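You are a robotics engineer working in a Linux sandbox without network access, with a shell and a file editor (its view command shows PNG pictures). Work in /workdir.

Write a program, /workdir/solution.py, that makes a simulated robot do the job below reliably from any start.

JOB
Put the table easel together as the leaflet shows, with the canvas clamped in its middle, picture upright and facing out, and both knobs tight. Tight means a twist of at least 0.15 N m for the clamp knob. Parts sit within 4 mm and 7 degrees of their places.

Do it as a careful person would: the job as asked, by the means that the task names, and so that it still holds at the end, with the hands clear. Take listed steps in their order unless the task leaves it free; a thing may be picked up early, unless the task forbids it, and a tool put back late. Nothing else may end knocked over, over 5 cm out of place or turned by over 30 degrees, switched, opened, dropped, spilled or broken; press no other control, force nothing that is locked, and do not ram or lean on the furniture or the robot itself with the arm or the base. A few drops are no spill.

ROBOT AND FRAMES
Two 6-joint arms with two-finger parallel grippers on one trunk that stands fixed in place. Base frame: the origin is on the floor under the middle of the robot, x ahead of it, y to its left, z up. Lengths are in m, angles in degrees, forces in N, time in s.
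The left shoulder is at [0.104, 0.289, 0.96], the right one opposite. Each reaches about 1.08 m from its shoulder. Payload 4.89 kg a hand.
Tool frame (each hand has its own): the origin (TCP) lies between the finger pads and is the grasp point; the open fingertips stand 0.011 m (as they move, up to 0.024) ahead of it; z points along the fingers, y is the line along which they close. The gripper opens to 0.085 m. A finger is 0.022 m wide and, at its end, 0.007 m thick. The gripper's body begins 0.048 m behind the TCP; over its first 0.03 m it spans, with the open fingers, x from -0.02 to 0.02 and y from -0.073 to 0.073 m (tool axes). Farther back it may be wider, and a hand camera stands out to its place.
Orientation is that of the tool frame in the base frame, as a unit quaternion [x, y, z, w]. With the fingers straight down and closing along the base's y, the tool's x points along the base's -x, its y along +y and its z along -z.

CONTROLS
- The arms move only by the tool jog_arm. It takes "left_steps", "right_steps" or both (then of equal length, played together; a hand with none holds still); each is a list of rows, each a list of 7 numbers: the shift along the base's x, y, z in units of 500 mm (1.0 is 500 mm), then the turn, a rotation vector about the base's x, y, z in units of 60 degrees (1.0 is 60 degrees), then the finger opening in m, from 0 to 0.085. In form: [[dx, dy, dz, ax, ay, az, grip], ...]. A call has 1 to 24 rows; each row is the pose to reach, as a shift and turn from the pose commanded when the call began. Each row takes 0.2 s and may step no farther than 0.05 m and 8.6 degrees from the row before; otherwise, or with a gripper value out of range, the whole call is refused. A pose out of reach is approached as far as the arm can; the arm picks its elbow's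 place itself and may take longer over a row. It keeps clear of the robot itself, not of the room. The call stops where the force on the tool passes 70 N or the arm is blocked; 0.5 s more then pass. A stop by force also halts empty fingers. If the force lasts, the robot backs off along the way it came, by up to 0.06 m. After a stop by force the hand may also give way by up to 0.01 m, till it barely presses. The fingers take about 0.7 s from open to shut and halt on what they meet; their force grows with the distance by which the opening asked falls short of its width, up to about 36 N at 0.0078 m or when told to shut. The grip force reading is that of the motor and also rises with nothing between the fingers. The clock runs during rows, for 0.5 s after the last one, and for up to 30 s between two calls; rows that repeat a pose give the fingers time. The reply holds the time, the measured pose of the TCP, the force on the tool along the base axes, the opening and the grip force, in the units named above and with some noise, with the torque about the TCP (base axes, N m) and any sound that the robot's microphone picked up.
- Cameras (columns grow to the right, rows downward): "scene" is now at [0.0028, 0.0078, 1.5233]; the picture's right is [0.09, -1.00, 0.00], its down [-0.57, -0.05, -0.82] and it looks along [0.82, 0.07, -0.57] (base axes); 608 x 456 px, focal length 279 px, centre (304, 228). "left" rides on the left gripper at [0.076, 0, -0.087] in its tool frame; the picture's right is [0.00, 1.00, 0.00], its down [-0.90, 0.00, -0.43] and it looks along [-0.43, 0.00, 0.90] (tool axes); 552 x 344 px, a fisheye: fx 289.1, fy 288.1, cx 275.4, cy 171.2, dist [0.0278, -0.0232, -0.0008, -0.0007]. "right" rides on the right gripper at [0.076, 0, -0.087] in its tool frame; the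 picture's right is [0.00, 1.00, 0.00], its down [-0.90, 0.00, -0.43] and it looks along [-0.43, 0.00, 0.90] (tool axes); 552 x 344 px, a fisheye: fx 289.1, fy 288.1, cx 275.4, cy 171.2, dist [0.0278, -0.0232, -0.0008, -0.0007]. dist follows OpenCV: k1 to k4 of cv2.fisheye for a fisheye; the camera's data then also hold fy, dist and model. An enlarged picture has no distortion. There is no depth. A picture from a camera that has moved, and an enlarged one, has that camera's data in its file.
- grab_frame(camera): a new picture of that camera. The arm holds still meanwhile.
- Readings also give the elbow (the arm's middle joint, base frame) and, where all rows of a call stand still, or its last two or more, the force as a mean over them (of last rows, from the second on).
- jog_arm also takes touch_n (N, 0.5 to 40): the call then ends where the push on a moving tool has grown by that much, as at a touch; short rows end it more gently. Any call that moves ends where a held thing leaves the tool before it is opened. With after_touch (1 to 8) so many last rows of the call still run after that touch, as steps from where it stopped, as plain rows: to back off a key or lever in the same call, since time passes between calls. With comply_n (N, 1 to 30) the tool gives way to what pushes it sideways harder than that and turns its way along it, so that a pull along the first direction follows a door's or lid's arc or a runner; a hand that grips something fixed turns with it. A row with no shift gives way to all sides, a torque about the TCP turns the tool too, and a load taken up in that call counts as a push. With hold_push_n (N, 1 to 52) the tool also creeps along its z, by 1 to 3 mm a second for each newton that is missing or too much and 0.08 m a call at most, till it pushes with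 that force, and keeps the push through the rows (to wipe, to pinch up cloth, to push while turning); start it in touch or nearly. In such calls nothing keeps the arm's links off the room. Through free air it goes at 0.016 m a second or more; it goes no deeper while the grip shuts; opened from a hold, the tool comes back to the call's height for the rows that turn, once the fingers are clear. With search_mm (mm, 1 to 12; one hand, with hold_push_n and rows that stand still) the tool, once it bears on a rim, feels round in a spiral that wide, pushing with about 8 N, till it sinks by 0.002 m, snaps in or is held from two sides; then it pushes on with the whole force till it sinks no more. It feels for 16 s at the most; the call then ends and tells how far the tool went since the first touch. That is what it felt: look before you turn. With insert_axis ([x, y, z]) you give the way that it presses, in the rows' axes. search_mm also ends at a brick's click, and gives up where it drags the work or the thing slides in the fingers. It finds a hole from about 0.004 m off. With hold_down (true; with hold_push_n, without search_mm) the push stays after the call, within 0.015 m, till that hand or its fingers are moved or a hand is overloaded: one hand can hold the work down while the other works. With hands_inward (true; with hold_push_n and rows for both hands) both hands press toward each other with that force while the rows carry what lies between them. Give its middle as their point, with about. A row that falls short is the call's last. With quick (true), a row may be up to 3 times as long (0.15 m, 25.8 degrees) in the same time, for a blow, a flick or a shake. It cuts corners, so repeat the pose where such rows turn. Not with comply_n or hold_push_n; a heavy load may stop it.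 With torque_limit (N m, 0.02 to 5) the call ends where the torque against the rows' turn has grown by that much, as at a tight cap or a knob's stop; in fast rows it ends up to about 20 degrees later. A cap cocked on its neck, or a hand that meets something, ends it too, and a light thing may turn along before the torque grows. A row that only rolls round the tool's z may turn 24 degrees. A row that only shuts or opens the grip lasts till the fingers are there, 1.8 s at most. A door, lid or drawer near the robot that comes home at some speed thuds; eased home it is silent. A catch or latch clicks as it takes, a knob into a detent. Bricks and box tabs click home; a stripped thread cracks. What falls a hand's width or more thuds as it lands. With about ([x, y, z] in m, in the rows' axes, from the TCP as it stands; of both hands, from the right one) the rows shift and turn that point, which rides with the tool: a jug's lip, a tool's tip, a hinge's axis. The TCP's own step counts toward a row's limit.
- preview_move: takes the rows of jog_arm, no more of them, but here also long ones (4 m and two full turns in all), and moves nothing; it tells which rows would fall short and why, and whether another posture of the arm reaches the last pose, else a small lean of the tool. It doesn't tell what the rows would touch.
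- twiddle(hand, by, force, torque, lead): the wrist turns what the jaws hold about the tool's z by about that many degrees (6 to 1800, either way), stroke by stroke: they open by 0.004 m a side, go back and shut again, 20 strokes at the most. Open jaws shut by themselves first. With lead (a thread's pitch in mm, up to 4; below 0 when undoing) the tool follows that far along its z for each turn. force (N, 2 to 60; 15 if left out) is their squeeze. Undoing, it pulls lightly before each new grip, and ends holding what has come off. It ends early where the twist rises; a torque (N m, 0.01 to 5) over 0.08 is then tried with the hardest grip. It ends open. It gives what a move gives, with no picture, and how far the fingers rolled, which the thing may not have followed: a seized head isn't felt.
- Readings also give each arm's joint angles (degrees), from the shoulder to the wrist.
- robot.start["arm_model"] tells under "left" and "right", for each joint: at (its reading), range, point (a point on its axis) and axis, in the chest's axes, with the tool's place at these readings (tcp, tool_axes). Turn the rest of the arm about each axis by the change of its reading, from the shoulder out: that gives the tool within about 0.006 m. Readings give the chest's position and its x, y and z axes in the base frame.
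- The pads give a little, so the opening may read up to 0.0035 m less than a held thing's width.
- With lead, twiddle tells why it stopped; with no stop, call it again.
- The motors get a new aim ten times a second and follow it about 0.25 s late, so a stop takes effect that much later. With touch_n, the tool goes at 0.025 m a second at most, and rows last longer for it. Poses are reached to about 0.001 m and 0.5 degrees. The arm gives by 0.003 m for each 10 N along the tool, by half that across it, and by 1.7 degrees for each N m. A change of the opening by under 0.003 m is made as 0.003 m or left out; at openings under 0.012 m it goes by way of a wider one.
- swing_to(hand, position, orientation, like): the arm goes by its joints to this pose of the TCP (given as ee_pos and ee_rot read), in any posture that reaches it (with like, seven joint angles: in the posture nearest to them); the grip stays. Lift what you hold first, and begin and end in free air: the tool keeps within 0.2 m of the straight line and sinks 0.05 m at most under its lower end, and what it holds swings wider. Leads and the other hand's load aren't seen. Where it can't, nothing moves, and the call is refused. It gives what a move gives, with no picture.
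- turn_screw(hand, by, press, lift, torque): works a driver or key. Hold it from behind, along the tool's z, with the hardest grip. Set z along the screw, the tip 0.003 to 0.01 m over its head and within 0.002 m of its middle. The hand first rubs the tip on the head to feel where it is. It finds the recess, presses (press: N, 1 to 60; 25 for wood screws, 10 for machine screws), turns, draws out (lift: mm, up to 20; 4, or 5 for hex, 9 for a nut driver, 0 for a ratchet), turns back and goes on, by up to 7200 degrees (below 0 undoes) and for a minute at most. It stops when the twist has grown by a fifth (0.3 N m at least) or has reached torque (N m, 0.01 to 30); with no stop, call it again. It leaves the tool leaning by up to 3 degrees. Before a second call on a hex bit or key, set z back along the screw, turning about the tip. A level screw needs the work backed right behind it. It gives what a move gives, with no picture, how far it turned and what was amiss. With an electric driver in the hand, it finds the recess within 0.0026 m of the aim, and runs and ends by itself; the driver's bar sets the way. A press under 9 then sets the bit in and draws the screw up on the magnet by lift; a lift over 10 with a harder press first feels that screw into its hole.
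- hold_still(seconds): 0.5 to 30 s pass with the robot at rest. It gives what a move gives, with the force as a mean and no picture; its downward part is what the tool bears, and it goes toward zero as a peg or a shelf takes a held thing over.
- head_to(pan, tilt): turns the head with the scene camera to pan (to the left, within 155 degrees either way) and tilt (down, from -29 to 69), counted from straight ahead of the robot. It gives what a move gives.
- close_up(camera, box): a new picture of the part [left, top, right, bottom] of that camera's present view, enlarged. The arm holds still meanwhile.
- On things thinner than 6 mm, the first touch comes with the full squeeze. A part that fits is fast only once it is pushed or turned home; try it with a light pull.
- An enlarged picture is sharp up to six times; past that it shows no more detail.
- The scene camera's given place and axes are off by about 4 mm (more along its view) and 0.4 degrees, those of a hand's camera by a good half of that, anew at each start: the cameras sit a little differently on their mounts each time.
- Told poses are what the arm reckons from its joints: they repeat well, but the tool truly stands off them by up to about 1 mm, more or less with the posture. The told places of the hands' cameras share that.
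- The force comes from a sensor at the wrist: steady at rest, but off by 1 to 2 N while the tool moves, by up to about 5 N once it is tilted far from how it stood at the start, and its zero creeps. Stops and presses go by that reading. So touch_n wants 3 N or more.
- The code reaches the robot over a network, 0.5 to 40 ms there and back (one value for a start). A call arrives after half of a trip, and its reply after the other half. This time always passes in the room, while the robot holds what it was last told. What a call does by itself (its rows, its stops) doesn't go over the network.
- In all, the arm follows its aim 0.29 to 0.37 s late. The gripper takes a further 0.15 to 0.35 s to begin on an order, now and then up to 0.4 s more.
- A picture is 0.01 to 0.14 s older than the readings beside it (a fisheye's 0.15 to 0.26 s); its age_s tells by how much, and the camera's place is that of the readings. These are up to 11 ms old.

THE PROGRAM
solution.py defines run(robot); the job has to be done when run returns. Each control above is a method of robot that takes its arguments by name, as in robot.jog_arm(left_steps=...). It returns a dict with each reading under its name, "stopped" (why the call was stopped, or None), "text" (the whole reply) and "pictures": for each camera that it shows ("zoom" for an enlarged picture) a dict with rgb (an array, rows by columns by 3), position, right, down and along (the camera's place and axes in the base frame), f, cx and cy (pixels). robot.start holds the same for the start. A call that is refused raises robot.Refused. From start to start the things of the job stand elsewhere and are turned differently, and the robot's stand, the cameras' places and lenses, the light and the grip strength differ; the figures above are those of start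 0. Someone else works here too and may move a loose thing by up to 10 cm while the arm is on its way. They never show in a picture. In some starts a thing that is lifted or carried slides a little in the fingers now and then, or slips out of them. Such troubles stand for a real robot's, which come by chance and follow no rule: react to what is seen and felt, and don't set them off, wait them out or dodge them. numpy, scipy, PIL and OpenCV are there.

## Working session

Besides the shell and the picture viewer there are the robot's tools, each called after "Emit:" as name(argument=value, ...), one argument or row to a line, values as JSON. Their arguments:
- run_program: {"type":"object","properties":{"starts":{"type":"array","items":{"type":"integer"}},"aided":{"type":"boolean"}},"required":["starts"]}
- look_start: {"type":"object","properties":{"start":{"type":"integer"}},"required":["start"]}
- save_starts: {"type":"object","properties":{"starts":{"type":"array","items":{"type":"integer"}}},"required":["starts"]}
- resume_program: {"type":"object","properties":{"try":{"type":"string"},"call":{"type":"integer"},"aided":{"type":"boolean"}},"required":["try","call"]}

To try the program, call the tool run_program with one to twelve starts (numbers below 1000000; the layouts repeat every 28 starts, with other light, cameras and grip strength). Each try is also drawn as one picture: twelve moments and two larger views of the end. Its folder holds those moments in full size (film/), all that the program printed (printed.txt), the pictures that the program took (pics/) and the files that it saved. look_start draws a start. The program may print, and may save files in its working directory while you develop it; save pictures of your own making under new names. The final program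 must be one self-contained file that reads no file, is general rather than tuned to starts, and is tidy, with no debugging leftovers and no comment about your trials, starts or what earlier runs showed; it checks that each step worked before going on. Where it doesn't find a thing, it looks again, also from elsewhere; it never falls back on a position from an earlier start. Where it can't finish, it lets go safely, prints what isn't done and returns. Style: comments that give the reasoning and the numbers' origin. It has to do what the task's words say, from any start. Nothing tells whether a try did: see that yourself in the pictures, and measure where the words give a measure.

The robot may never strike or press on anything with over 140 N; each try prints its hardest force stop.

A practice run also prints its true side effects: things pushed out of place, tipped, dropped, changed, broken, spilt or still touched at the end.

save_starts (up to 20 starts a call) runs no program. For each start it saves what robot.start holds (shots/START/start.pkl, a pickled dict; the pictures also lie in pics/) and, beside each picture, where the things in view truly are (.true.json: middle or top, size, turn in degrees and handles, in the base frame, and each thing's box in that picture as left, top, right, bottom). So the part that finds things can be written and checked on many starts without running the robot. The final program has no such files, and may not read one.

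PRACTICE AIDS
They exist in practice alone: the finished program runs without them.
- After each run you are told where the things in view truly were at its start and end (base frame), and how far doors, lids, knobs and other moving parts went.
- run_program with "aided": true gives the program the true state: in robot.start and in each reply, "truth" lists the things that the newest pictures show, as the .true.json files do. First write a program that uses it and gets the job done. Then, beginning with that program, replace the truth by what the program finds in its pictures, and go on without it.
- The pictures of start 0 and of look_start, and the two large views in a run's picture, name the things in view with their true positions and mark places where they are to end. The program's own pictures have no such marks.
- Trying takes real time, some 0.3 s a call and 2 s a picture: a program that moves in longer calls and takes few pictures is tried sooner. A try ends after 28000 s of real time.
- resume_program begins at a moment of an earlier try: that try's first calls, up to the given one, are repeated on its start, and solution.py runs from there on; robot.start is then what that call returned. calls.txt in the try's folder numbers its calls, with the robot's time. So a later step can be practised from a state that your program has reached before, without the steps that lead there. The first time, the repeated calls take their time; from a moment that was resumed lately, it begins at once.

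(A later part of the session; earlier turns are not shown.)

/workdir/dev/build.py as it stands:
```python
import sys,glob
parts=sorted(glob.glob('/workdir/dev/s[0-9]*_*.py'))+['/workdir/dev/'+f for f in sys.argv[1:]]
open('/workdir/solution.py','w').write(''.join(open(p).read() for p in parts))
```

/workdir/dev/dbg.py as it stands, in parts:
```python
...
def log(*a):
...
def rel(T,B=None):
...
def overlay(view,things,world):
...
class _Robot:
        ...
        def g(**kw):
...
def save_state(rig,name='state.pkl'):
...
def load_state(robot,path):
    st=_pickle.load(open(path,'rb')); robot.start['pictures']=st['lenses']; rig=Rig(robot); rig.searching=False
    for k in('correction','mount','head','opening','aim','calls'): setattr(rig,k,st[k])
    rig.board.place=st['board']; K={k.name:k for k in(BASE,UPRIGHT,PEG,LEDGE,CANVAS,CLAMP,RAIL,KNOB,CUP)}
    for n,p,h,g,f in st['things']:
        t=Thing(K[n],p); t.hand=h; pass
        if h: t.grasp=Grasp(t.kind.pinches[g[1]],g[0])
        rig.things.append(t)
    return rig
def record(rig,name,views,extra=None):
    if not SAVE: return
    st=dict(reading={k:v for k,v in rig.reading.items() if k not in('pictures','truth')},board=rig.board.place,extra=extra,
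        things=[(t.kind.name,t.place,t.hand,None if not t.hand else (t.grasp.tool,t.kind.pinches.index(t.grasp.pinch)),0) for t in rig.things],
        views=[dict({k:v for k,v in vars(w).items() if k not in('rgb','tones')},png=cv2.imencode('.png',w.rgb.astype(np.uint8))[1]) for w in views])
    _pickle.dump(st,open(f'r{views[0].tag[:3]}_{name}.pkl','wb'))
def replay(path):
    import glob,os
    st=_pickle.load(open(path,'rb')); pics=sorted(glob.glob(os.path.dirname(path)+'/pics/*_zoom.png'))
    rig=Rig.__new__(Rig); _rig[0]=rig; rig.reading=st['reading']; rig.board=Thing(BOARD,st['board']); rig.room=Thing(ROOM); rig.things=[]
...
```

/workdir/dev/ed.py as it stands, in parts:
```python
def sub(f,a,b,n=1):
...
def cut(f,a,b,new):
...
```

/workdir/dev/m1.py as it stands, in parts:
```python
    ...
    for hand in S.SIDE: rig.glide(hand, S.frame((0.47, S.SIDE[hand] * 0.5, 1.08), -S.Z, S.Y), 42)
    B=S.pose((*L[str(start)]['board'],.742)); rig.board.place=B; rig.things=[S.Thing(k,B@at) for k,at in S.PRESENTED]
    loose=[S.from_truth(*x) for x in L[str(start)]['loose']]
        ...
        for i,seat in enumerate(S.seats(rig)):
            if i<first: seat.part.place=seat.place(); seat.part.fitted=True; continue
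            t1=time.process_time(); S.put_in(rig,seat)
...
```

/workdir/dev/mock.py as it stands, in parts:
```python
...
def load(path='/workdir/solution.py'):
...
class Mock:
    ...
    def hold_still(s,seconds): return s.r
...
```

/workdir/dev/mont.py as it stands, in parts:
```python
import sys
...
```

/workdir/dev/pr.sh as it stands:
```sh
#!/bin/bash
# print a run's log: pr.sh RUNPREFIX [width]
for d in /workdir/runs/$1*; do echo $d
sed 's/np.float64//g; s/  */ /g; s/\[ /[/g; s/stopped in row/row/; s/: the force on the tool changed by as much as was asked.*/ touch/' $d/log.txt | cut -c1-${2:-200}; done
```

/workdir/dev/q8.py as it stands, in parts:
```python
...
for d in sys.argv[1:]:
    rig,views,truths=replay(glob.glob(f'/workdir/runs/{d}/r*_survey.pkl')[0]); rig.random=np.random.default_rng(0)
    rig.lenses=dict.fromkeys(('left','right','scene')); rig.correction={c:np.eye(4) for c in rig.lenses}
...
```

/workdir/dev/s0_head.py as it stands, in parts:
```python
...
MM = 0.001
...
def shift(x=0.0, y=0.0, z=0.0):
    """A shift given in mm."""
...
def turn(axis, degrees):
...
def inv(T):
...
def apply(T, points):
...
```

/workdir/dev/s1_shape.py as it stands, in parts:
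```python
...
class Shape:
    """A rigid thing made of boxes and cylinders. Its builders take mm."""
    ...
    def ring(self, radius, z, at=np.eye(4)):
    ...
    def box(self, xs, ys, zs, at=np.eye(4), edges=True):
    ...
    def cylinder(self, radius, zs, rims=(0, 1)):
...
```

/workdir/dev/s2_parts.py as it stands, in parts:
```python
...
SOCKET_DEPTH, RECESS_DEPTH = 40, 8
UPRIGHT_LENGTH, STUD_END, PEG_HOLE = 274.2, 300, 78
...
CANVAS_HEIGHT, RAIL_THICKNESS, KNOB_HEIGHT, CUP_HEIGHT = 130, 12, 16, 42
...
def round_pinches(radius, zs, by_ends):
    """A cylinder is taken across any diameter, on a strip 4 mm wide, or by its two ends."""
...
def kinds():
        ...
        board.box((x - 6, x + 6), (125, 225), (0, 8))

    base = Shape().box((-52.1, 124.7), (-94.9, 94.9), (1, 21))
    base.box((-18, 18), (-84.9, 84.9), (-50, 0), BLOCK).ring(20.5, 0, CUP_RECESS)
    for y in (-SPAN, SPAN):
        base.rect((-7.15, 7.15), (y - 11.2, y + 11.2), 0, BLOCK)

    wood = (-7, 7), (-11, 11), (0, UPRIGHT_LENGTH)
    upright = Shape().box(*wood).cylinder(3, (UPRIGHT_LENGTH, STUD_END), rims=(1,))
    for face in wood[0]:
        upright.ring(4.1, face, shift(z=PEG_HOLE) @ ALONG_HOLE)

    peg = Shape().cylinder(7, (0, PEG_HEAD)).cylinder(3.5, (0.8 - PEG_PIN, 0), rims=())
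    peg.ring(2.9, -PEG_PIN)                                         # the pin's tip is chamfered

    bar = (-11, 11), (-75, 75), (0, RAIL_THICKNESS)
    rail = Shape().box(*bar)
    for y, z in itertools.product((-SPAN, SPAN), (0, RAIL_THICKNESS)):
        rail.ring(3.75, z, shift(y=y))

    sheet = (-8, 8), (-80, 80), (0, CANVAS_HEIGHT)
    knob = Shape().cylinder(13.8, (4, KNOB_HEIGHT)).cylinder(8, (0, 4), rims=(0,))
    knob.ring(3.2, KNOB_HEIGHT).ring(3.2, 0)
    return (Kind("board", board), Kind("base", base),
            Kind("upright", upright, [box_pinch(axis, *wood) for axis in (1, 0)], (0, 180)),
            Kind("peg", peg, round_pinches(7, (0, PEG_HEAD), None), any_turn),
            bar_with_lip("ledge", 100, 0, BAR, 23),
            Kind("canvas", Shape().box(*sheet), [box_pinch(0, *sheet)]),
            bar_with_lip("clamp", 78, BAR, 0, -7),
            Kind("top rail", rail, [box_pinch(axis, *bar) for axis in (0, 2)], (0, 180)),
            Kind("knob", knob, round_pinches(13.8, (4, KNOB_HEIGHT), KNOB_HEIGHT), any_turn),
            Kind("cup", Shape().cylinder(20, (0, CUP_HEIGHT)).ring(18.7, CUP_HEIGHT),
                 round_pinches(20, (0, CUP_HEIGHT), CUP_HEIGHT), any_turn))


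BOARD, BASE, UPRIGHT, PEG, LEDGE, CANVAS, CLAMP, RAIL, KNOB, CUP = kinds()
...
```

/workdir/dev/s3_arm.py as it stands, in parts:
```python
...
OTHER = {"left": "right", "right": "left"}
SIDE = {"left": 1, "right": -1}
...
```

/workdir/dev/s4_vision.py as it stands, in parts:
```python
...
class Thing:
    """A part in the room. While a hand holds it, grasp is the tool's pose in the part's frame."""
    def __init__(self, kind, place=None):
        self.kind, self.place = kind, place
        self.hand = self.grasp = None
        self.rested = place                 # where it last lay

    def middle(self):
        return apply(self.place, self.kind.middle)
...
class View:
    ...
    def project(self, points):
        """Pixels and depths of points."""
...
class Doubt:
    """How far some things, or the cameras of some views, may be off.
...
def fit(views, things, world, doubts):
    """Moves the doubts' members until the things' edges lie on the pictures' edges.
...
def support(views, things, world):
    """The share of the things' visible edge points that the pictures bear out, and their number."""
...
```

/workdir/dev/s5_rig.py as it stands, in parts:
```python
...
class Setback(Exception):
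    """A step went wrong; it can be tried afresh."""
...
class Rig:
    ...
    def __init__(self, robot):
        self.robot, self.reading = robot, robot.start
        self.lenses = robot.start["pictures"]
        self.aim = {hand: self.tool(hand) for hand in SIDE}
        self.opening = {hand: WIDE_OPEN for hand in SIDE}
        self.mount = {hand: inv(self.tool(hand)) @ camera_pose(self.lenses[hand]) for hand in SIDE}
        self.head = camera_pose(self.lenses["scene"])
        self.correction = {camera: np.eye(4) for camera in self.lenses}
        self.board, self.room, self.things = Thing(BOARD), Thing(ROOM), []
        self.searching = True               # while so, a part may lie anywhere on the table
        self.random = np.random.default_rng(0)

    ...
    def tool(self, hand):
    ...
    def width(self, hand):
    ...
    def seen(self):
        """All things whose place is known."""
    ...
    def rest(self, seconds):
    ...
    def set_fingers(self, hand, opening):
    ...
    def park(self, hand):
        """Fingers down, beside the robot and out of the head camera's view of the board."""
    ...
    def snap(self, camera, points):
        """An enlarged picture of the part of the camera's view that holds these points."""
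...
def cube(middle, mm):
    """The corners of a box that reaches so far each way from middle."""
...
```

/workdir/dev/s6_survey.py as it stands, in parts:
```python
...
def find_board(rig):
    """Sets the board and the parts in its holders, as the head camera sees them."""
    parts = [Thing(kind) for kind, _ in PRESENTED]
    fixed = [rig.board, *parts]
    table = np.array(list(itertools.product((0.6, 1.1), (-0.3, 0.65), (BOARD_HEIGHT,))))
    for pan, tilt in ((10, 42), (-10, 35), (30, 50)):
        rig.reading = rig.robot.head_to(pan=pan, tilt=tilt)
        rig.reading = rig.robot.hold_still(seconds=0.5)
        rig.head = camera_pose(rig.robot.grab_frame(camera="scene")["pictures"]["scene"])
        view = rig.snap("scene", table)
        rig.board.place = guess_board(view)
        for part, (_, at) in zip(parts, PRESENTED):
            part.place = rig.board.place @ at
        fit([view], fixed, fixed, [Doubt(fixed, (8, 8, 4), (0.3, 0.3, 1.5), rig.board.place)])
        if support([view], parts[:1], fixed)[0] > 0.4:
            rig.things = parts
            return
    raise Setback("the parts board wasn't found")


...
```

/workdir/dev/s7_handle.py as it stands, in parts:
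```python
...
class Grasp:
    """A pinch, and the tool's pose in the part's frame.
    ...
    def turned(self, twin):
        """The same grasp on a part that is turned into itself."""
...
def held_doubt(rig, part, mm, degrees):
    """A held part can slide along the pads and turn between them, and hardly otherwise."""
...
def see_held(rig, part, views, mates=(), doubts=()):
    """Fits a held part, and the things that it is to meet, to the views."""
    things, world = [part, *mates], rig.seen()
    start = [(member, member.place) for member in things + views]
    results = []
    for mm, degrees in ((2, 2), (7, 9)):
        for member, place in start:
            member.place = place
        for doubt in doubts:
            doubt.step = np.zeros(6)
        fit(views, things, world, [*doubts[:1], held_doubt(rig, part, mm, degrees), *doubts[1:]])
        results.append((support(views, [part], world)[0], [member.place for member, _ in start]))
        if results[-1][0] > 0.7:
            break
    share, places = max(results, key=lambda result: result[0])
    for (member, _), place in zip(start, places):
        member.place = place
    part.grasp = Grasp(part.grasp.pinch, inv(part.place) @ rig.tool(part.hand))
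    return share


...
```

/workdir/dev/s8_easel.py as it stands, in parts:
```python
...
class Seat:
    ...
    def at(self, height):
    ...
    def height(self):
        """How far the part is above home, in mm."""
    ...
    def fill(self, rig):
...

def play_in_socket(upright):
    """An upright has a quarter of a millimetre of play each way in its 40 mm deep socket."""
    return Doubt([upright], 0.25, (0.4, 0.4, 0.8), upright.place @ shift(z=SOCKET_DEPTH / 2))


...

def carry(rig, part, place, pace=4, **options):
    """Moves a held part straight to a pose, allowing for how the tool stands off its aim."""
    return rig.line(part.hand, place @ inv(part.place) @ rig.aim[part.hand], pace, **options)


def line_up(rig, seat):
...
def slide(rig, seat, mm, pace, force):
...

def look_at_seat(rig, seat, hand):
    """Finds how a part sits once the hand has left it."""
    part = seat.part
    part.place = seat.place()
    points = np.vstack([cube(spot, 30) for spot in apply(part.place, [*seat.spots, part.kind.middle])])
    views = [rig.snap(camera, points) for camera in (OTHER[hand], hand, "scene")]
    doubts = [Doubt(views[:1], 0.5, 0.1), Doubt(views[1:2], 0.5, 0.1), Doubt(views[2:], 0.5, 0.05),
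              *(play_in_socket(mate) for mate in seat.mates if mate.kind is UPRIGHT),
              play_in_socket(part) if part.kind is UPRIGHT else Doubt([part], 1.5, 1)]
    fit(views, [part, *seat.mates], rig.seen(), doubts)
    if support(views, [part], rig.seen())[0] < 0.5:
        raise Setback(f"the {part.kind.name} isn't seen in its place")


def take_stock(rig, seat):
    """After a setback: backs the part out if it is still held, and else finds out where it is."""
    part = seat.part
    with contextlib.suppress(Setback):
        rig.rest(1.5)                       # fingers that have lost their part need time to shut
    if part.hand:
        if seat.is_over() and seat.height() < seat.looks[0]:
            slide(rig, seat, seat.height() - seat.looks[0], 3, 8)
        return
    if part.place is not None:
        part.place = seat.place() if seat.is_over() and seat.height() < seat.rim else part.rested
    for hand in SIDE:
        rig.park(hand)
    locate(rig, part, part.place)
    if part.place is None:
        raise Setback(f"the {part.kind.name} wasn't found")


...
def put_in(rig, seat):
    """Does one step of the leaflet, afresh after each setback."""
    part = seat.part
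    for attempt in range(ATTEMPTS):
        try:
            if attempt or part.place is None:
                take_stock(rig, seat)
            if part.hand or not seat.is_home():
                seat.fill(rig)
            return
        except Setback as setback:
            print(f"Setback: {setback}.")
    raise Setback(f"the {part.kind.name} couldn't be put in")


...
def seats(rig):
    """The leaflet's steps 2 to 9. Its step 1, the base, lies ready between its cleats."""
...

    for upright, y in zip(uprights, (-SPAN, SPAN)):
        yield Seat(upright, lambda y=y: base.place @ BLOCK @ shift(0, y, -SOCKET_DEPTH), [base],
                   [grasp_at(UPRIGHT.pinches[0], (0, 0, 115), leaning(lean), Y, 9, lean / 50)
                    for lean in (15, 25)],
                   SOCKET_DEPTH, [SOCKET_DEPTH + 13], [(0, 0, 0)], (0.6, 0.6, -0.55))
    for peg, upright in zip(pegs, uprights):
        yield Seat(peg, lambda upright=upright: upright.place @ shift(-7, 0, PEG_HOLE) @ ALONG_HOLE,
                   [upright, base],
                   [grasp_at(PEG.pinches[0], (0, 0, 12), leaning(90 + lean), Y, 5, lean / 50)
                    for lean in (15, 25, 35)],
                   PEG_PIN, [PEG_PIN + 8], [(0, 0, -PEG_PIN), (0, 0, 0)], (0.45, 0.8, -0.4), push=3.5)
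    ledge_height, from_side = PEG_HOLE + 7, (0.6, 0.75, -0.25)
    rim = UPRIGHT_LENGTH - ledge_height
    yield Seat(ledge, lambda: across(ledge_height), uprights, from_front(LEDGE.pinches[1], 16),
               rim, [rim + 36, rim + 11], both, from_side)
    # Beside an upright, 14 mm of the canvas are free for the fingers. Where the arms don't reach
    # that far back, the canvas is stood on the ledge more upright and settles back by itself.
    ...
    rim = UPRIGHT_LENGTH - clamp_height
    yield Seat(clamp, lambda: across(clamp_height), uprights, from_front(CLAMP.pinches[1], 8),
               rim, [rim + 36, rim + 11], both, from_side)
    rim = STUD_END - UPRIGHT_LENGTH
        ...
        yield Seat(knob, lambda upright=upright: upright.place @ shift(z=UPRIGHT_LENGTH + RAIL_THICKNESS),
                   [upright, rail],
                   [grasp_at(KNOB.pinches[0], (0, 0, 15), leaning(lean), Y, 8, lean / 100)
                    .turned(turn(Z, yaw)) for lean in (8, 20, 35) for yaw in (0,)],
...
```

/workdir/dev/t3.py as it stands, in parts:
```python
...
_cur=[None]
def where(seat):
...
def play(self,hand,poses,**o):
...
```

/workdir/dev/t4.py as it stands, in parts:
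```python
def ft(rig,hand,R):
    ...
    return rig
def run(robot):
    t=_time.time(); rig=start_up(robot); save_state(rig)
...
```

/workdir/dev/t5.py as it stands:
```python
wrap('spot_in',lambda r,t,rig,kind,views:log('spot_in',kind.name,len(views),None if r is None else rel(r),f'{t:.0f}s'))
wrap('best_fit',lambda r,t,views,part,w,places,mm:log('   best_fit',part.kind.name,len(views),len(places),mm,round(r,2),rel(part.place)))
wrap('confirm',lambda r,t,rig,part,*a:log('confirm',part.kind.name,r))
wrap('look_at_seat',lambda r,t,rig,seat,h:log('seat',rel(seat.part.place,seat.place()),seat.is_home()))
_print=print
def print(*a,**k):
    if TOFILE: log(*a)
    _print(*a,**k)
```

View /workdir/pics/m.png

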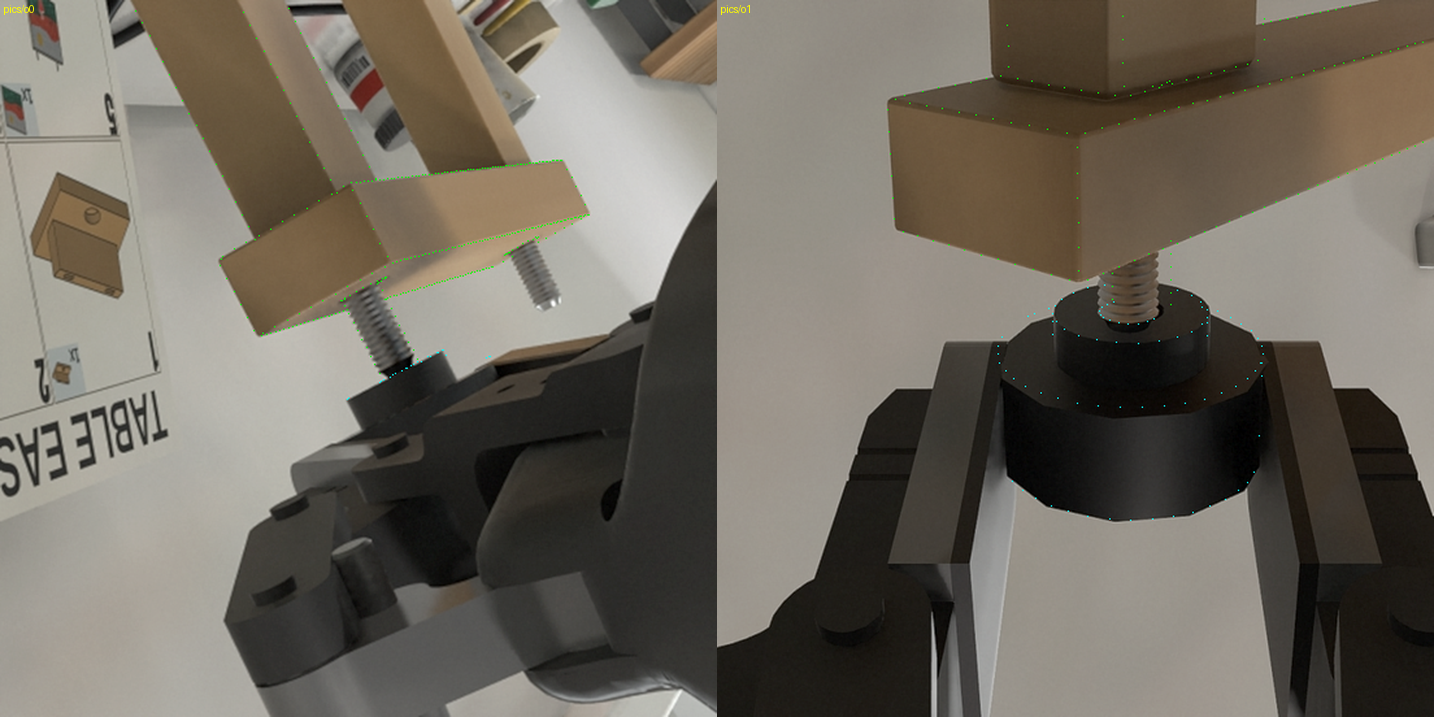

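```bash
cd /workdir/dev; cat > /tmp/e.py <<'EOF'
from ed import *
sub('s4_vision.py','''        self.rested = place                 # where it last lay
''','''        self.rested = place                 # where it last lay
        self.seat = None                    # its seat in the easel, once it is in it
''')
sub('s2_parts.py','''    upright = Shape().box(*wood).cylinder(3, (UPRIGHT_LENGTH, STUD_END), rims=(1,))
''','''    upright = Shape().box(*wood).cylinder(2.9, (UPRIGHT_LENGTH, STUD_END - 0.8), rims=())
    upright.ring(2.3, STUD_END)
''')
cut('s8_easel.py','def play_in_socket','def carry','''def square_up(rig, but=()):
    """Takes the fitted parts to be just in their seats."""
    for thing in rig.easel:
        if thing.seat and thing not in but:
            thing.place = thing.seat.place()


def play_of(rig, part):
    """How far a part of the easel may be from where it would be with everything square."""
    if part.kind is BASE:                   # it has about 1 mm of play in its cleats
        return Doubt(rig.easel, (0.7, 0.7, 0.1), (0.05, 0.05, 0.5))
    if part.kind is UPRIGHT:                # 0.2 mm of play each way in a socket 40 mm deep
        return Doubt([part], 0.4, (0.45, 0.45, 0.8), part.place @ shift(z=SOCKET_DEPTH / 2))
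    return Doubt([part], (1.5, 1.5, 0.7), 0.7)


def views_of(rig, hand, points):
    """Pictures by the other hand, this one and the head, and the doubts of their cameras."""
    views = [rig.snap(camera, points) for camera in (OTHER[hand], hand, "scene")]
    return views, [Doubt([view], 0.5, 0.1) for view in views]


def look_at_joint(rig, seat):
    """Finds the held part and its mates in the same pictures, so that camera errors cancel."""
    part = seat.part
    views, doubts = views_of(rig, part.hand, np.vstack(
        [cube(spot, 22) for height in (seat.rim, seat.height())
         for spot in apply(seat.at(height), seat.spots)]))
    square_up(rig)
    share = see_held(rig, part, views, seat.mates, [play_of(rig, mate) for mate in seat.mates] + doubts)
    square_up(rig, seat.mates)
    if share < 0.5:
        raise Setback(f"the {part.kind.name} isn't seen in the fingers")


''')
cut('s8_easel.py','def look_at_seat','def take_stock','''def look_at_seat(rig, seat, hand):
    """Finds how a part sits once the hand has left it."""
    part, things = seat.part, [*seat.mates, seat.part]
    views, doubts = views_of(rig, hand, np.vstack(
        [cube(spot, 30) for spot in apply(seat.place(), [*seat.spots, part.kind.middle])]))
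    square_up(rig)
    part.place = seat.place()
    fit(views, things, rig.seen(), [play_of(rig, thing) for thing in things] + doubts)
    if support(views, [part], rig.seen())[0] < 0.5:
        raise Setback(f"the {part.kind.name} isn't seen in its place")


''')
sub('s8_easel.py','''                seat.fill(rig)
            return
''','''                seat.fill(rig)
            part.seat = seat
            rig.easel.append(part)
            return
''')
sub('s8_easel.py','''                   [upright, rail],
''','''                   [upright],
''')
sub('s8_easel.py','''                   [upright, base],
''','''                   [base, upright],
''')
sub('s5_rig.py','''        self.searching = True ''','''        self.easel = []                     # the base and what has been fitted to it
        self.searching = True ''')
sub('s6_survey.py','''            rig.things = parts
''','''            rig.things, rig.easel = parts, parts[:1]
''')
sub('s7_handle.py','''    things, world = [part, *mates], rig.seen()
    start = [(member, member.place) for member in things + views]
''','''    things, world = [part, *mates], rig.seen()
    start = [(member, member.place) for member in world + views]
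''')
sub('s7_handle.py','''[*doubts[:1], held_doubt(rig, part, mm, degrees), *doubts[1:]]''','''[held_doubt(rig, part, mm, degrees), *doubts]''')
sub('m1.py','''rig.things=[S.Thing(k,B@at) for k,at in S.PRESENTED]''','''rig.things=[S.Thing(k,B@at) for k,at in S.PRESENTED]; rig.easel=rig.things[:1]''')
sub('m1.py','seat.part.fitted=True','seat.part.seat=seat; rig.easel.append(seat.part)')
sub('dbg.py','''        rig.things.append(t)
    return rig
''','''        rig.things.append(t)
    rig.easel=rig.things[:1]
    return rig
def mark_seated(rig,kinds):
    rig.easel=rig.things[:1]; out=[]; u=globals()['usable']; globals()['usable']=lambda *a:{'left':[Grasp(CANVAS.pinches[0],np.eye(4))]}
    for seat in seats(rig):
        out.append(seat)
        if seat.part.kind in kinds: seat.part.seat=seat; rig.easel.append(seat.part)
    globals()['usable']=u
    return out
''')
EOF
PYTHONPATH=. python3 /tmp/e.py; cat > q9.py <<'EOF'
from mock import *
from PIL import Image
S=load(); S.SAVE=False
for path in sys.argv[1:]:
    rig,views,idx=S.replay('/workdir/runs/'+path)
    part,up,rail=[rig.things[i] for i in idx]
    seat=[s for s in S.mark_seated(rig,(S.UPRIGHT,S.RAIL)) if s.part is part][0]
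    S.views_of=lambda *a:(views,[S.Doubt([v],.5,.1) for v in views])
    S.look_at_joint(rig,seat)
    print([[tuple(np.round(S.support([v],[t],rig.seen()),2).tolist()) for t in (part,up)] for v in views])
    for i,v in enumerate(views[:2]): Image.fromarray(S.overlay(v,[part,up,rail],rig.seen())).save(f'/workdir/pics/o{i}.png')
EOF
python3 build.py dbg.py t3.py t5.py t4.py; python3 q9.py 017_start0/r056_knob.pkl 017_start0/r062_knob.pkl 017_start1/r051_knob.pkl 017_start1/r054_knob.pkl 017_start1/r057_knob.pkl 017_start0/r059_knob.pkl | sed 's/  */ /g; s/F\[.*T\[[^]]*\]//'; python3 mont.py 2 1.3 /workdir/pics/o0.png /workdir/pics/o1.png
```

```text
[480s c0] see_held 0.8 [(0.88, 75.0), (0.77, 172.0), (0.0, 0.0)] grasp [-10.8 -12.47 16.79] r[-42.24 90.69 37.1 ]
[480s c0] joint [ 1.06 0.32 24.25] r[-0.68 0.29 0.74]  ['[ -0.12 -54.91 -40.13] r[-0.23 0.4 0.37]']
[[(0.88, 75.0), (0.86, 140.0)], [(0.77, 172.0), (0.91, 87.0)], [(0.0, 0.0), (0.0, 0.0)]]
[511s c0] see_held 0.71 [(0.71, 136.0), (0.74, 76.0), (0.48, 6.0)] grasp [-12.01 -13.71 16.28] r[-42.26 90.93 37.18]
[511s c0] joint [ 5.33 -1.12 15.1 ] r[ -0.77 -0.01 -114.63]  ['[ -0.11 -55.31 -40.13] r[-1.04 0.53 0.56]']
[[(0.71, 136.0), (0.93, 149.0)], [(0.73, 89.0), (0.69, 76.0)], [(0.48, 6.0), (0.72, 112.0)]]
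[448s c0] see_held 0.78 [(0.0, 0.0), (0.78, 136.0), (0.0, 0.0)] grasp [-13.75 -10.72 14.03] r[-32.3 89.67 30.86]
[448s c0] joint [ 4.72 4.08 14.16] r[-3.42 3.71 0.6 ]  ['[ 0.01 -54.85 -40.14] r[0.17 0.49 0.47]']
[[(0.0, 0.0), (0.85, 111.0)], [(0.78, 136.0), (0.89, 102.0)], [(0.0, 0.0), (0.0, 0.0)]]
[459s c0] see_held 0.71 [(0.69, 124.0), (0.76, 58.0), (0.72, 5.0)] grasp [-14.57 -10.72 14.94] r[-34.09 93.58 29.64]
[459s c0] joint [ 5.59 -2.09 14.66] r[ -0.83 -0.23 -104.71]  ['[ 0.09 -55.12 -39.85] r[-0.67 0.7 0.44]']
[[(0.69, 124.0), (0.84, 122.0)], [(0.73, 70.0), (0.88, 80.0)], [(0.72, 5.0), (0.82, 114.0)]]Traceback (most recent call last):
  File "/workdir/dev/q9.py", line 9, in <module>
    S.look_at_joint(rig,seat)
    ~~~~~~~~~~~~~~~^^^^^^^^^^
  File "/workdir/solution.py", line 2037, in g
    t=_time.process_time(); r=f(*a,**k); after(r,_time.process_time()-t,*a); return r
                              ~^^^^^^^^
  File "/workdir/solution.py", line 1748, in look_at_joint
    share = see_held(rig, part, views, seat.mates, [play_of(rig, mate) for mate in seat.mates] + doubts)
  File "/workdir/solution.py", line 2037, in g
    t=_time.process_time(); r=f(*a,**k); after(r,_time.process_time()-t,*a); return r
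                              ~^^^^^^^^
  File "/workdir/solution.py", line 1585, in see_held
    fit(views, things, world, [held_doubt(rig, part, mm, degrees), *doubts])
                               ~~~~~~~~~~^^^^^^^^^^^^^^^^^^^^^^^^
  File "/workdir/solution.py", line 1571, in held_doubt
    pads = rig.tool(part.hand) @ pose((fingertip(part.grasp.pinch.width) - 10 * MM) * Z)
           ~~~~~~~~^^^^^^^^^^^
  File "/workdir/solution.py", line 749, in tool
    axes = Rotation.from_quat(self.reading[hand + "_ee_rot"]).as_matrix()
                                           ~~~~~^~~~~~~~~~~
TypeError: unsupported operand type(s) for +: 'NoneType' and 'str'
```

```bash
cd /workdir/dev; cat >> q9.py <<'EOF'
ims=[]
for v in views[:2]:
    im=S.overlay(v,[part,up],rig.seen()); c=v.project(S.apply(up.place,(0,0,.3)))[0].astype(int); r=int(v.focal*.026/v.project(S.apply(up.place,(0,0,.3)))[1])
    im=np.pad(im,((300,300),(300,300),(0,0)))[c[1]+300-r:c[1]+300+r,c[0]+300-r:c[0]+300+r]
    ims.append(S.cv2.resize(im,(700,700),interpolation=S.cv2.INTER_CUBIC))
Image.fromarray(np.hstack(ims)).save('/workdir/pics/m.png')
EOF
python3 q9.py 017_start0/r059_knob.pkl 017_start0/r056_knob.pkl | sed 's/  */ /g; s/F\[.*T\[[^]]*\]//'
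```

```text
[498s c0] see_held 0.75 [(0.93, 40.0), (0.7, 150.0), (0.0, 0.0)] grasp [-12.1 -13.04 16.88] r[-42.42 90.02 36.82]
[498s c0] joint [ 3.2 4.34 13.54] r[-0.7 1.37 0.58]  ['[ -0.15 -54.99 -39.72] r[-0.22 0.39 0.47]']
[[(0.93, 40.0), (0.91, 154.0)], [(0.7, 150.0), (0.89, 98.0)], [(0.0, 0.0), (0.0, 0.0)]]
[480s c0] see_held 0.8 [(0.88, 75.0), (0.77, 172.0), (0.0, 0.0)] grasp [-10.8 -12.47 16.79] r[-42.24 90.69 37.1 ]
[480s c0] joint [ 1.06 0.32 24.25] r[-0.68 0.29 0.74]  ['[ -0.12 -54.91 -40.13] r[-0.23 0.4 0.37]']
[[(0.88, 75.0), (0.86, 140.0)], [(0.77, 172.0), (0.91, 87.0)], [(0.0, 0.0), (0.0, 0.0)]]
```

View /workdir/pics/m.png

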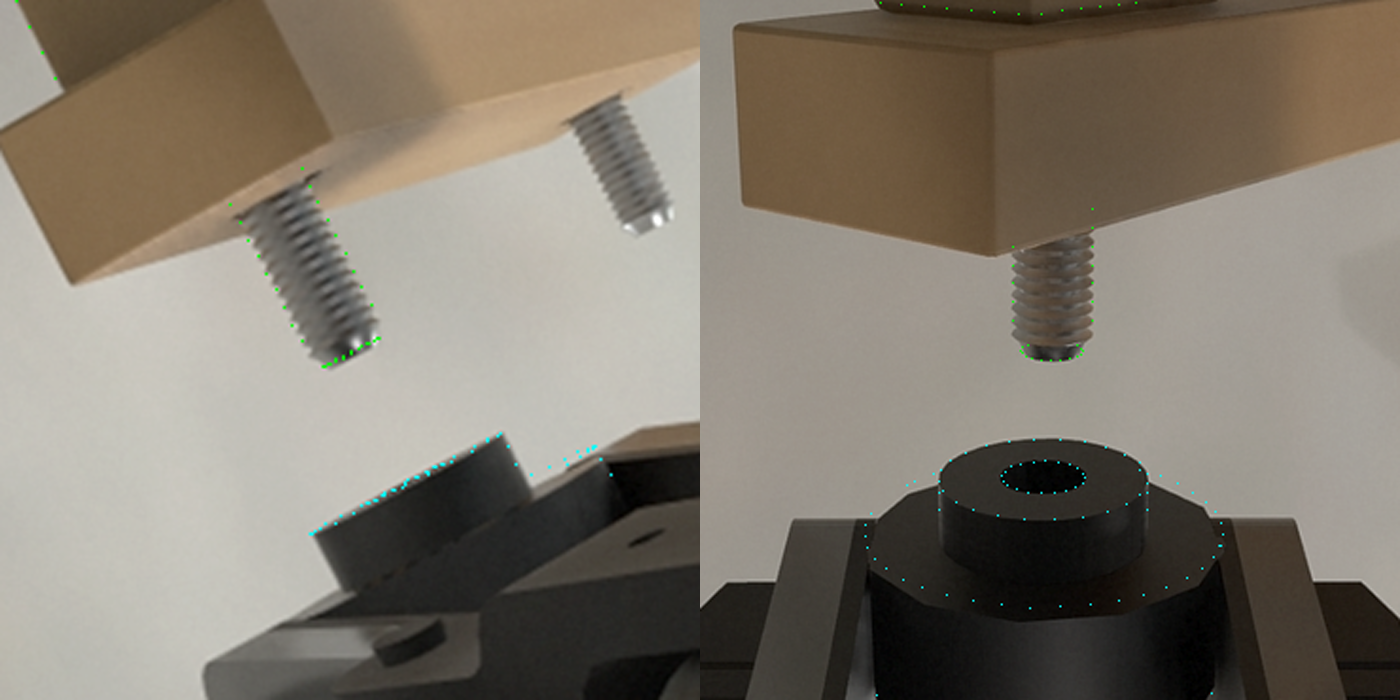

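```bash
cd /workdir/dev; cat > q10.py <<'EOF'
from mock import *
import itertools
S=load(); S.SAVE=False
def kind(hub,H,r):
    k=S.Shape().cylinder(r,(hub,H)).cylinder(8,(0,hub),rims=(0,)); k.ring(3.2,H).ring(3.2,0); k.ring(8,hub); return k
data=[]
for path in ['017_start0/r056_knob.pkl','017_start0/r062_knob.pkl','017_start1/r057_knob.pkl']:
    rig,views,idx=S.replay('/workdir/runs/'+path); part=rig.things[idx[0]]; data.append((rig,views[:2],part,part.place,[v.place for v in views[:2]]))
for hub,H,r in [(h,16,13.75) for h in (4,4.5,5,5.5,6)]+[(5,H,13.75) for H in (15,15.5,16.5,17)]+[(5,16,r) for r in (13.4,13.55,13.9)]:
    S.KNOB.shape=kind(hub,H,r); out=[]
    for rig,views,part,P,VP in data:
        part.place=P
        for v,p in zip(views,VP): v.place=p
        S.fit(views,[part],rig.seen(),[S.Doubt([part],1.5,1.5)]+[S.Doubt([v],.5,.1) for v in views])
        out.append(round(S.support(views,[part],rig.seen())[0],3))
    print(hub,H,r,out,round(np.mean(out),3))
EOF
python3 q10.py | sed 's/np.float64//g'; python3 q9.py 017_start0/r059_knob.pkl >/dev/null
```

```text
4 16 13.75 [(0.776), (0.621), (0.388)] 0.595
4.5 16 13.75 [(0.859), (0.735), (0.38)] 0.658
5 16 13.75 [(0.938), (0.847), (0.437)] 0.741
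5.5 16 13.75 [(0.869), (0.748), (0.274)] 0.63
6 16 13.75 [(0.786), (0.643), (0.368)] 0.599
5 15 13.75 [(0.835), (0.737), (0.297)] 0.623
5 15.5 13.75 [(0.891), (0.792), (0.298)] 0.66
5 16.5 13.75 [(0.902), (0.822), (0.417)] 0.714
5 17 13.75 [(0.871), (0.764), (0.317)] 0.651
5 16 13.4 [(0.921), (0.829), (0.304)] 0.685
5 16 13.55 [(0.931), (0.844), (0.406)] 0.727
5 16 13.9 [(0.914), (0.848), (0.396)] 0.719
```

View /workdir/pics/m.png

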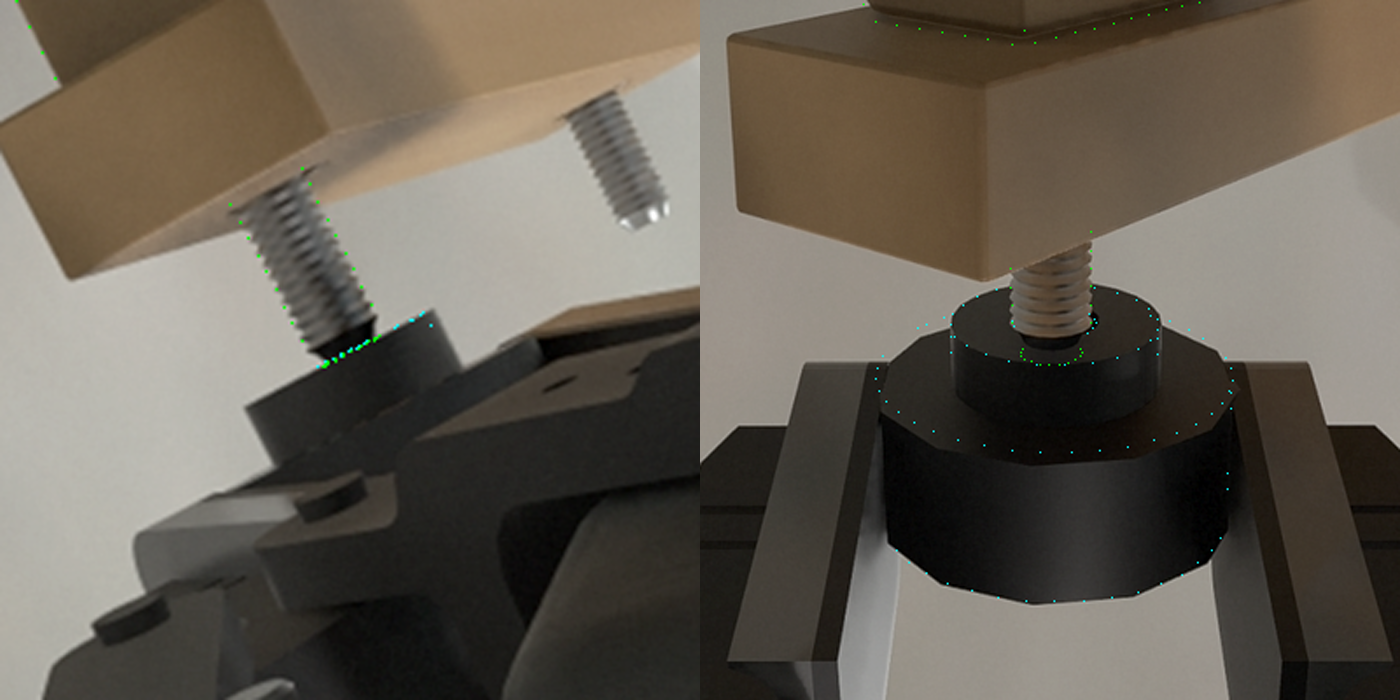

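```bash
cd /workdir/dev; cat > /tmp/e.py <<'EOF'
from ed import *
sub('s2_parts.py','''    knob = Shape().cylinder(13.8, (4, KNOB_HEIGHT)).cylinder(8, (0, 4), rims=(0,))
''','''    knob = Shape().cylinder(13.75, (5, KNOB_HEIGHT)).cylinder(8, (0, 5))     # twelve-sided in truth
''')
sub('s2_parts.py','round_pinches(13.8, (4, KNOB_HEIGHT)','round_pinches(13.75, (5, KNOB_HEIGHT)')
sub('s8_easel.py','KNOB.pinches[0], (0, 0, 15)','KNOB.pinches[0], (0, 0, 16)')
EOF
PYTHONPATH=. python3 /tmp/e.py
python3 - <<'EOF'
s=open('/workdir/dev/t4.py').read(); open('/workdir/dev/t4a.py','w').write(s[:s.index('def run(')])
EOF
cat > t6.py <<'EOF'
def run(robot):
    rig=load_state(robot,'/workdir/runs/017_start0/over8.pkl'); rig.aim={h:rig.tool(h) for h in SIDE}
    seat=[s for s in mark_seated(rig,(UPRIGHT,RAIL)) if s.part.hand][0]; _cur[0]=seat; square_up(rig)
    part=seat.part; hand='left'; R=seat.at(0)[:3,:3]
    rig.rest(0.5); log('start',where(seat),rig.width(hand))
    rig.park('right')
    part.grasp=part.grasp.turned(turn(Z,-60)); part.place=rig.tool(hand)@inv(part.grasp.tool)
    seat.sight=(0.15,1,0.0); seat.looks=[20,18]
    line_up(rig,seat); look_at_joint(rig,seat); save_state(rig,'lined.pkl')
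    def tap(x,y):
        carry(rig,part,seat.at(15.5)@shift(x,y),2)
        for k in range(3):
            d=(inv(seat.at(15.5)@shift(x,y))@part.place)[:2,3]
            if np.abs(d).max()<0.25*MM: break
            carry(rig,part,seat.at(15.5)@shift(x,y),2)
        slide(rig,seat,4.5,0.4,3)
        log('TAP',x,y,where(seat)); h=seat.height()
        slide(rig,seat,h-16,2,20)
        return h
    c=globals()['carry']; 
    for x,y in [(0,0),(.6,0),(-.6,0),(0,.6),(0,-.6),(1.2,0),(-1.2,0),(0,1.2),(0,-1.2),(3,0)]: tap(x,y)
    look_at_joint(rig,seat)
EOF
python3 build.py dbg.py t3.py t5.py t4a.py t6.py
```

```text
(no output)
```

Emit:
resume_program(
  try="017_start0",
  call=209,
)

```text
start 0: the program ran to its end; ended at 601 s after 75 calls; force stops 0; side effects: ea knob0 is still touched; picture: runs/018_start0/film.png
truly, at the start (base frame, m): easel upright middle [0.785, 0.406, 0.757], turned -90.0 degrees; ledge peg middle [0.665, 0.251, 0.768], turned -90.0 degrees; easel upright middle [0.785, 0.346, 0.757], turned -90.0 degrees; ledge peg middle [0.665, 0.151, 0.768], turned -90.0 degrees; easel ledge middle [0.755, 0.477, 0.753], turned 0.0 degrees; painted canvas middle [0.895, -0.079, 0.807], turned -90.0 degrees; canvas clamp middle [0.754, -0.134, 0.753], turned -106.0 degrees; easel top rail middle [0.755, 0.566, 0.748], turned 0.0 degrees; rinsing cup middle [0.737, 0.008, 0.763], turned -155.0 degrees; clamp knob middle [0.637, -0.103, 0.75], turned 14.0 degrees; manikin hand middle [0.755, -0.284, 0.764], turned -90.0 degrees
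truly, at the end (base frame, m): easel upright middle [0.855, 0.258, 0.916], turned -89.0 degrees; ledge peg middle [0.665, 0.251, 0.768], turned -90.0 degrees; easel upright middle [0.857, 0.148, 0.916], turned -89.0 degrees; ledge peg middle [0.665, 0.151, 0.768], turned -90.0 degrees; easel ledge middle [0.755, 0.477, 0.753], turned 0.0 degrees; painted canvas middle [0.895, -0.079, 0.807], turned -90.0 degrees; canvas clamp middle [0.754, -0.134, 0.753], turned -106.0 degrees; easel top rail middle [0.88, 0.203, 1.044], turned -89.0 degrees; rinsing cup middle [0.737, 0.008, 0.763], turned -155.0 degrees; clamp knob middle [0.888, 0.149, 1.072], turned -1.0 degrees; easel base middle [0.82, 0.202, 0.776], turned -89.0 degrees; easel parts board middle [0.785, 0.201, 0.75], turned -90.0 degrees; easel leaflet middle [1.052, 0.421, 0.863], turned -90.0 degrees
```

```bash
cd /workdir/dev; ./pr.sh 018_start0 170 | grep -v "carry\|slide\|STOP"; cd /workdir/runs/018_start0; python3 /workdir/dev/mont.py 2 1 $(ls v*right*jpg | tail -1) $(ls v*left*jpg | tail -1)
```

```text
/workdir/runs/018_start0
[483s c210] start [6.84 4.85 23.18] r[-1.07 1.29 0.5 ] F[-0.07 -0.2 0.39] T[-0.1 0.07 0.03] 0.028
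[503s c219] see_held 0.94 [(0.94, 112.0), (0.93, 200.0), (0.0, 0.0)] grasp [-16.49 3.66 16.88] r[8.55 96.98 -7.3 ]
[503s c219] joint [-2.36 -1.04 19.88] r[0.06 -0.08 -0.64] F[-1.45 -1.68 0.04] T[-0.02 0.02 0.26] ['[-0.19 -54.98 -39.78] r[-0.27 0.41 0.79]']
[506s c224] see_held 0.94 [(0.94, 110.0), (0.94, 207.0), (0.0, 0.0)] grasp [-15.91 3.12 17.13] r[8.61 96.94 -7.27]
[506s c224] joint [0.58 0.36 17.6 ] r[0.05 0.01 -0.12] F[-1.59 -2.48 -0.39] T[0. -0.03 0.38] ['[0.03 -54.98 -40.02] r[-0.33 0.27 0.78]']
[508s c228] see_held 0.94 [(0.94, 111.0), (0.94, 206.0), (0.0, 0.0)] grasp [-15.95 3.35 17.06] r[8.62 96.81 -7.24]
[508s c228] joint [-0.25 -0.69 18.23] r[-0.15 0.53 0.37] F[-1.44 -2.08 -0.06] T[0.02 -0. 0.32] ['[-0.03 -54.96 -40.02] r[-0.36 0.32 0.84]']
[508s c228] saved lined.pkl
[518s c233] TAP 0 0 [0.96 -0.36 11.51] r[0.08 0.19 -0.19] F[-1.73 -1.67 -0.12] T[-0.03 0.03 0.26]
[528s c239] TAP 0.6 0 [0.77 -0.85 10.86] r[0.08 0.19 -0.19] F[-1.7 -2.07 -0.31] T[-0.03 -0.01 0.31]
[535s c242] TAP -0.6 0 [-0.04 0.08 11.44] r[0.02 -0.31 0.3 ] F[-1.16 -1.98 0.09] T[-0.01 0.03 0.3 ]
[544s c248] TAP 0 0.6 [0.6 0.93 13.8 ] r[0.07 0.1 -0.19] F[-1.31 -2.09 0.88] T[-0.01 -0.08 0.32]
[554s c254] TAP 0 -0.6 [-0.87 -0.43 10.36] r[0.08 0.19 -0.19] F[-1.41 -2.28 -0.26] T[-0. -0.03 0.35]
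[563s c259] TAP 1.2 0 [0.85 -0.4 11.5 ] r[-0.32 0.23 -0.28] F[-2.34 -2.06 -0.73] T[-0.02 -0.08 0.33]
[570s c262] TAP -1.2 0 [-1.29 -0.04 11.66] r[0.05 -0.06 0.13] F[-1.68 -1.87 -0.41] T[-0.03 -0.06 0.31]
[580s c268] TAP 0 1.2 [0.01 0.66 11.35] r[-0.35 -0.18 -0.45] F[-1.58 -2.58 0.11] T[-0. 0.02 0.41]
[590s c274] TAP 0 -1.2 [-0.73 -1.31 13.75] r[0.22 0.08 0.14] F[-1.19 -2.19 1.91] T[0.01 0.05 0.32]
[599s c280] TAP 3 0 [3.02 0.42 13.73] r[0.18 -0.39 0.13] F[-1.19 -1.69 0.8 ] T[-0.02 -0.03 0.26]
[600s c284] see_held 0.95 [(0.98, 104.0), (0.94, 193.0), (0.0, 0.0)] grasp [-15.6 3.41 17.23] r[8.23 97.04 -7.68]
[600s c284] joint [2.74 -1.47 15.81] r[1.08 -0.57 0.11] F[-1.64 -2.18 -0.11] T[-0.01 0.01 0.35] ['[0.13 -55.04 -39.97] r[-0.77 0.21 0.85]']
```

View /workdir/pics/m.png

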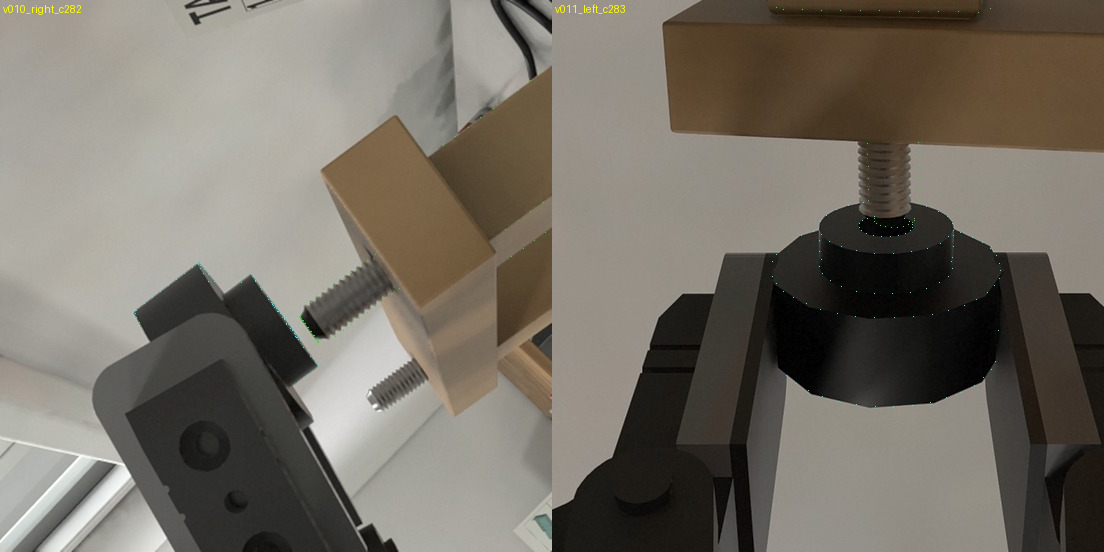

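```bash
cd /workdir/dev; cat > t6.py <<'EOF'
def run(robot):
    t=_time.time()
    rig=load_state(robot,'/workdir/runs/017_start0/over8.pkl'); rig.aim={h:rig.tool(h) for h in SIDE}
    seat=[s for s in mark_seated(rig,(UPRIGHT,RAIL)) if s.part.hand][0]; _cur[0]=seat; square_up(rig)
    part=seat.part; hand='left'; R=seat.at(0)[:3,:3]
    rig.rest(0.5)
    rig.park('right')
    part.grasp=part.grasp.turned(turn(Z,-60)); part.place=rig.tool(hand)@inv(part.grasp.tool)
    seat.sight=(0.15,1,0.0); seat.looks=[20,18]
    line_up(rig,seat)
    for k in range(3):
        carry(rig,part,seat.at(16),2); slide(rig,seat,16,0.5,3)
        if seat.height()<13: break
        slide(rig,seat,seat.height()-17,2,20); look_at_joint(rig,seat)
    look_at_joint(rig,seat)
    axis=seat.at(0); g=seat.grasps[0]
    def yaw(): return np.degrees(np.arctan2(*(inv(axis)@rig.aim[hand])[1::-1,2]))
    def spin(deg,dz=0,pace=8,**o):
        n=int(np.ceil(abs(deg)/pace)); A=rig.aim[hand]
        return rig.play(hand,[axis@turn(Z,deg*k/n)@shift(z=dz*k/n)@inv(axis)@A for k in [*range(1,n+1),n]],**o)
    def peek():
        views,doubts=views_of(rig,hand,cube(apply(axis,(0,0,0.012)),30)); square_up(rig)
        fit(views,[*seat.mates,part],rig.seen(),[play_of(rig,seat.mates[0]),Doubt([part],(1.5,1.5,2),(1,1,.01),part.place),*doubts]); square_up(rig,seat.mates)
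        log('peek',rel(part.place,seat.at(0)),rel(seat.at(0),axis),[np.round(support([v],[part],rig.seen()),2) for v in views])
    lo,hi=-65,35
    spin(lo-yaw(),-0.2,4); log('spin',where(seat))
    part.hand=None; rig.set_fingers(hand,0.036); log('open',ft(rig,hand,R))
    rig.park('right')
    span=hi-lo; tight=False; peek()
    for s in range(70):
        h=max(0,seat.height()); now=yaw()
        rig.play(hand,[axis@turn(Z,a)@shift(z=h)@g.tool for a in [*np.linspace(now,hi,int(abs(hi-now)/8.4)+2)[1:],hi]])
        if s<3 or s%4==0 or h<2.5: peek()
        a=ft(rig,hand,R); rig.set_fingers(hand,0); b=ft(rig,hand,R)
        if rig.width(hand)<0.02: log('empty'); break
        st=spin(-span,-span/360,8.4 if h>2 else 5,**({} if h>2 else dict(torque_limit=0.4))); c=ft(rig,hand,R); y=yaw()
        if st and h<1.5: tight=True; break
        rig.set_fingers(hand,0.036)
        log('stroke',s,*([a,'|',b,'|'] if s<2 else []),c,'|',ft(rig,hand,R))
    if tight:
        for k in range(20):
            rig.reading=rig.robot.hold_still(seconds=0.5); log('tight',k,ft(rig,hand,R),round(yaw(),1))
            spin(-3,0,1)
    rig.set_fingers(hand,0.036); log('open',ft(rig,hand,R)); peek()
    log(rig.spent,_time.time()-t,_time.process_time())
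EOF
python3 build.py dbg.py t3.py t5.py t4a.py t6.py
```

```text
(no output)
```

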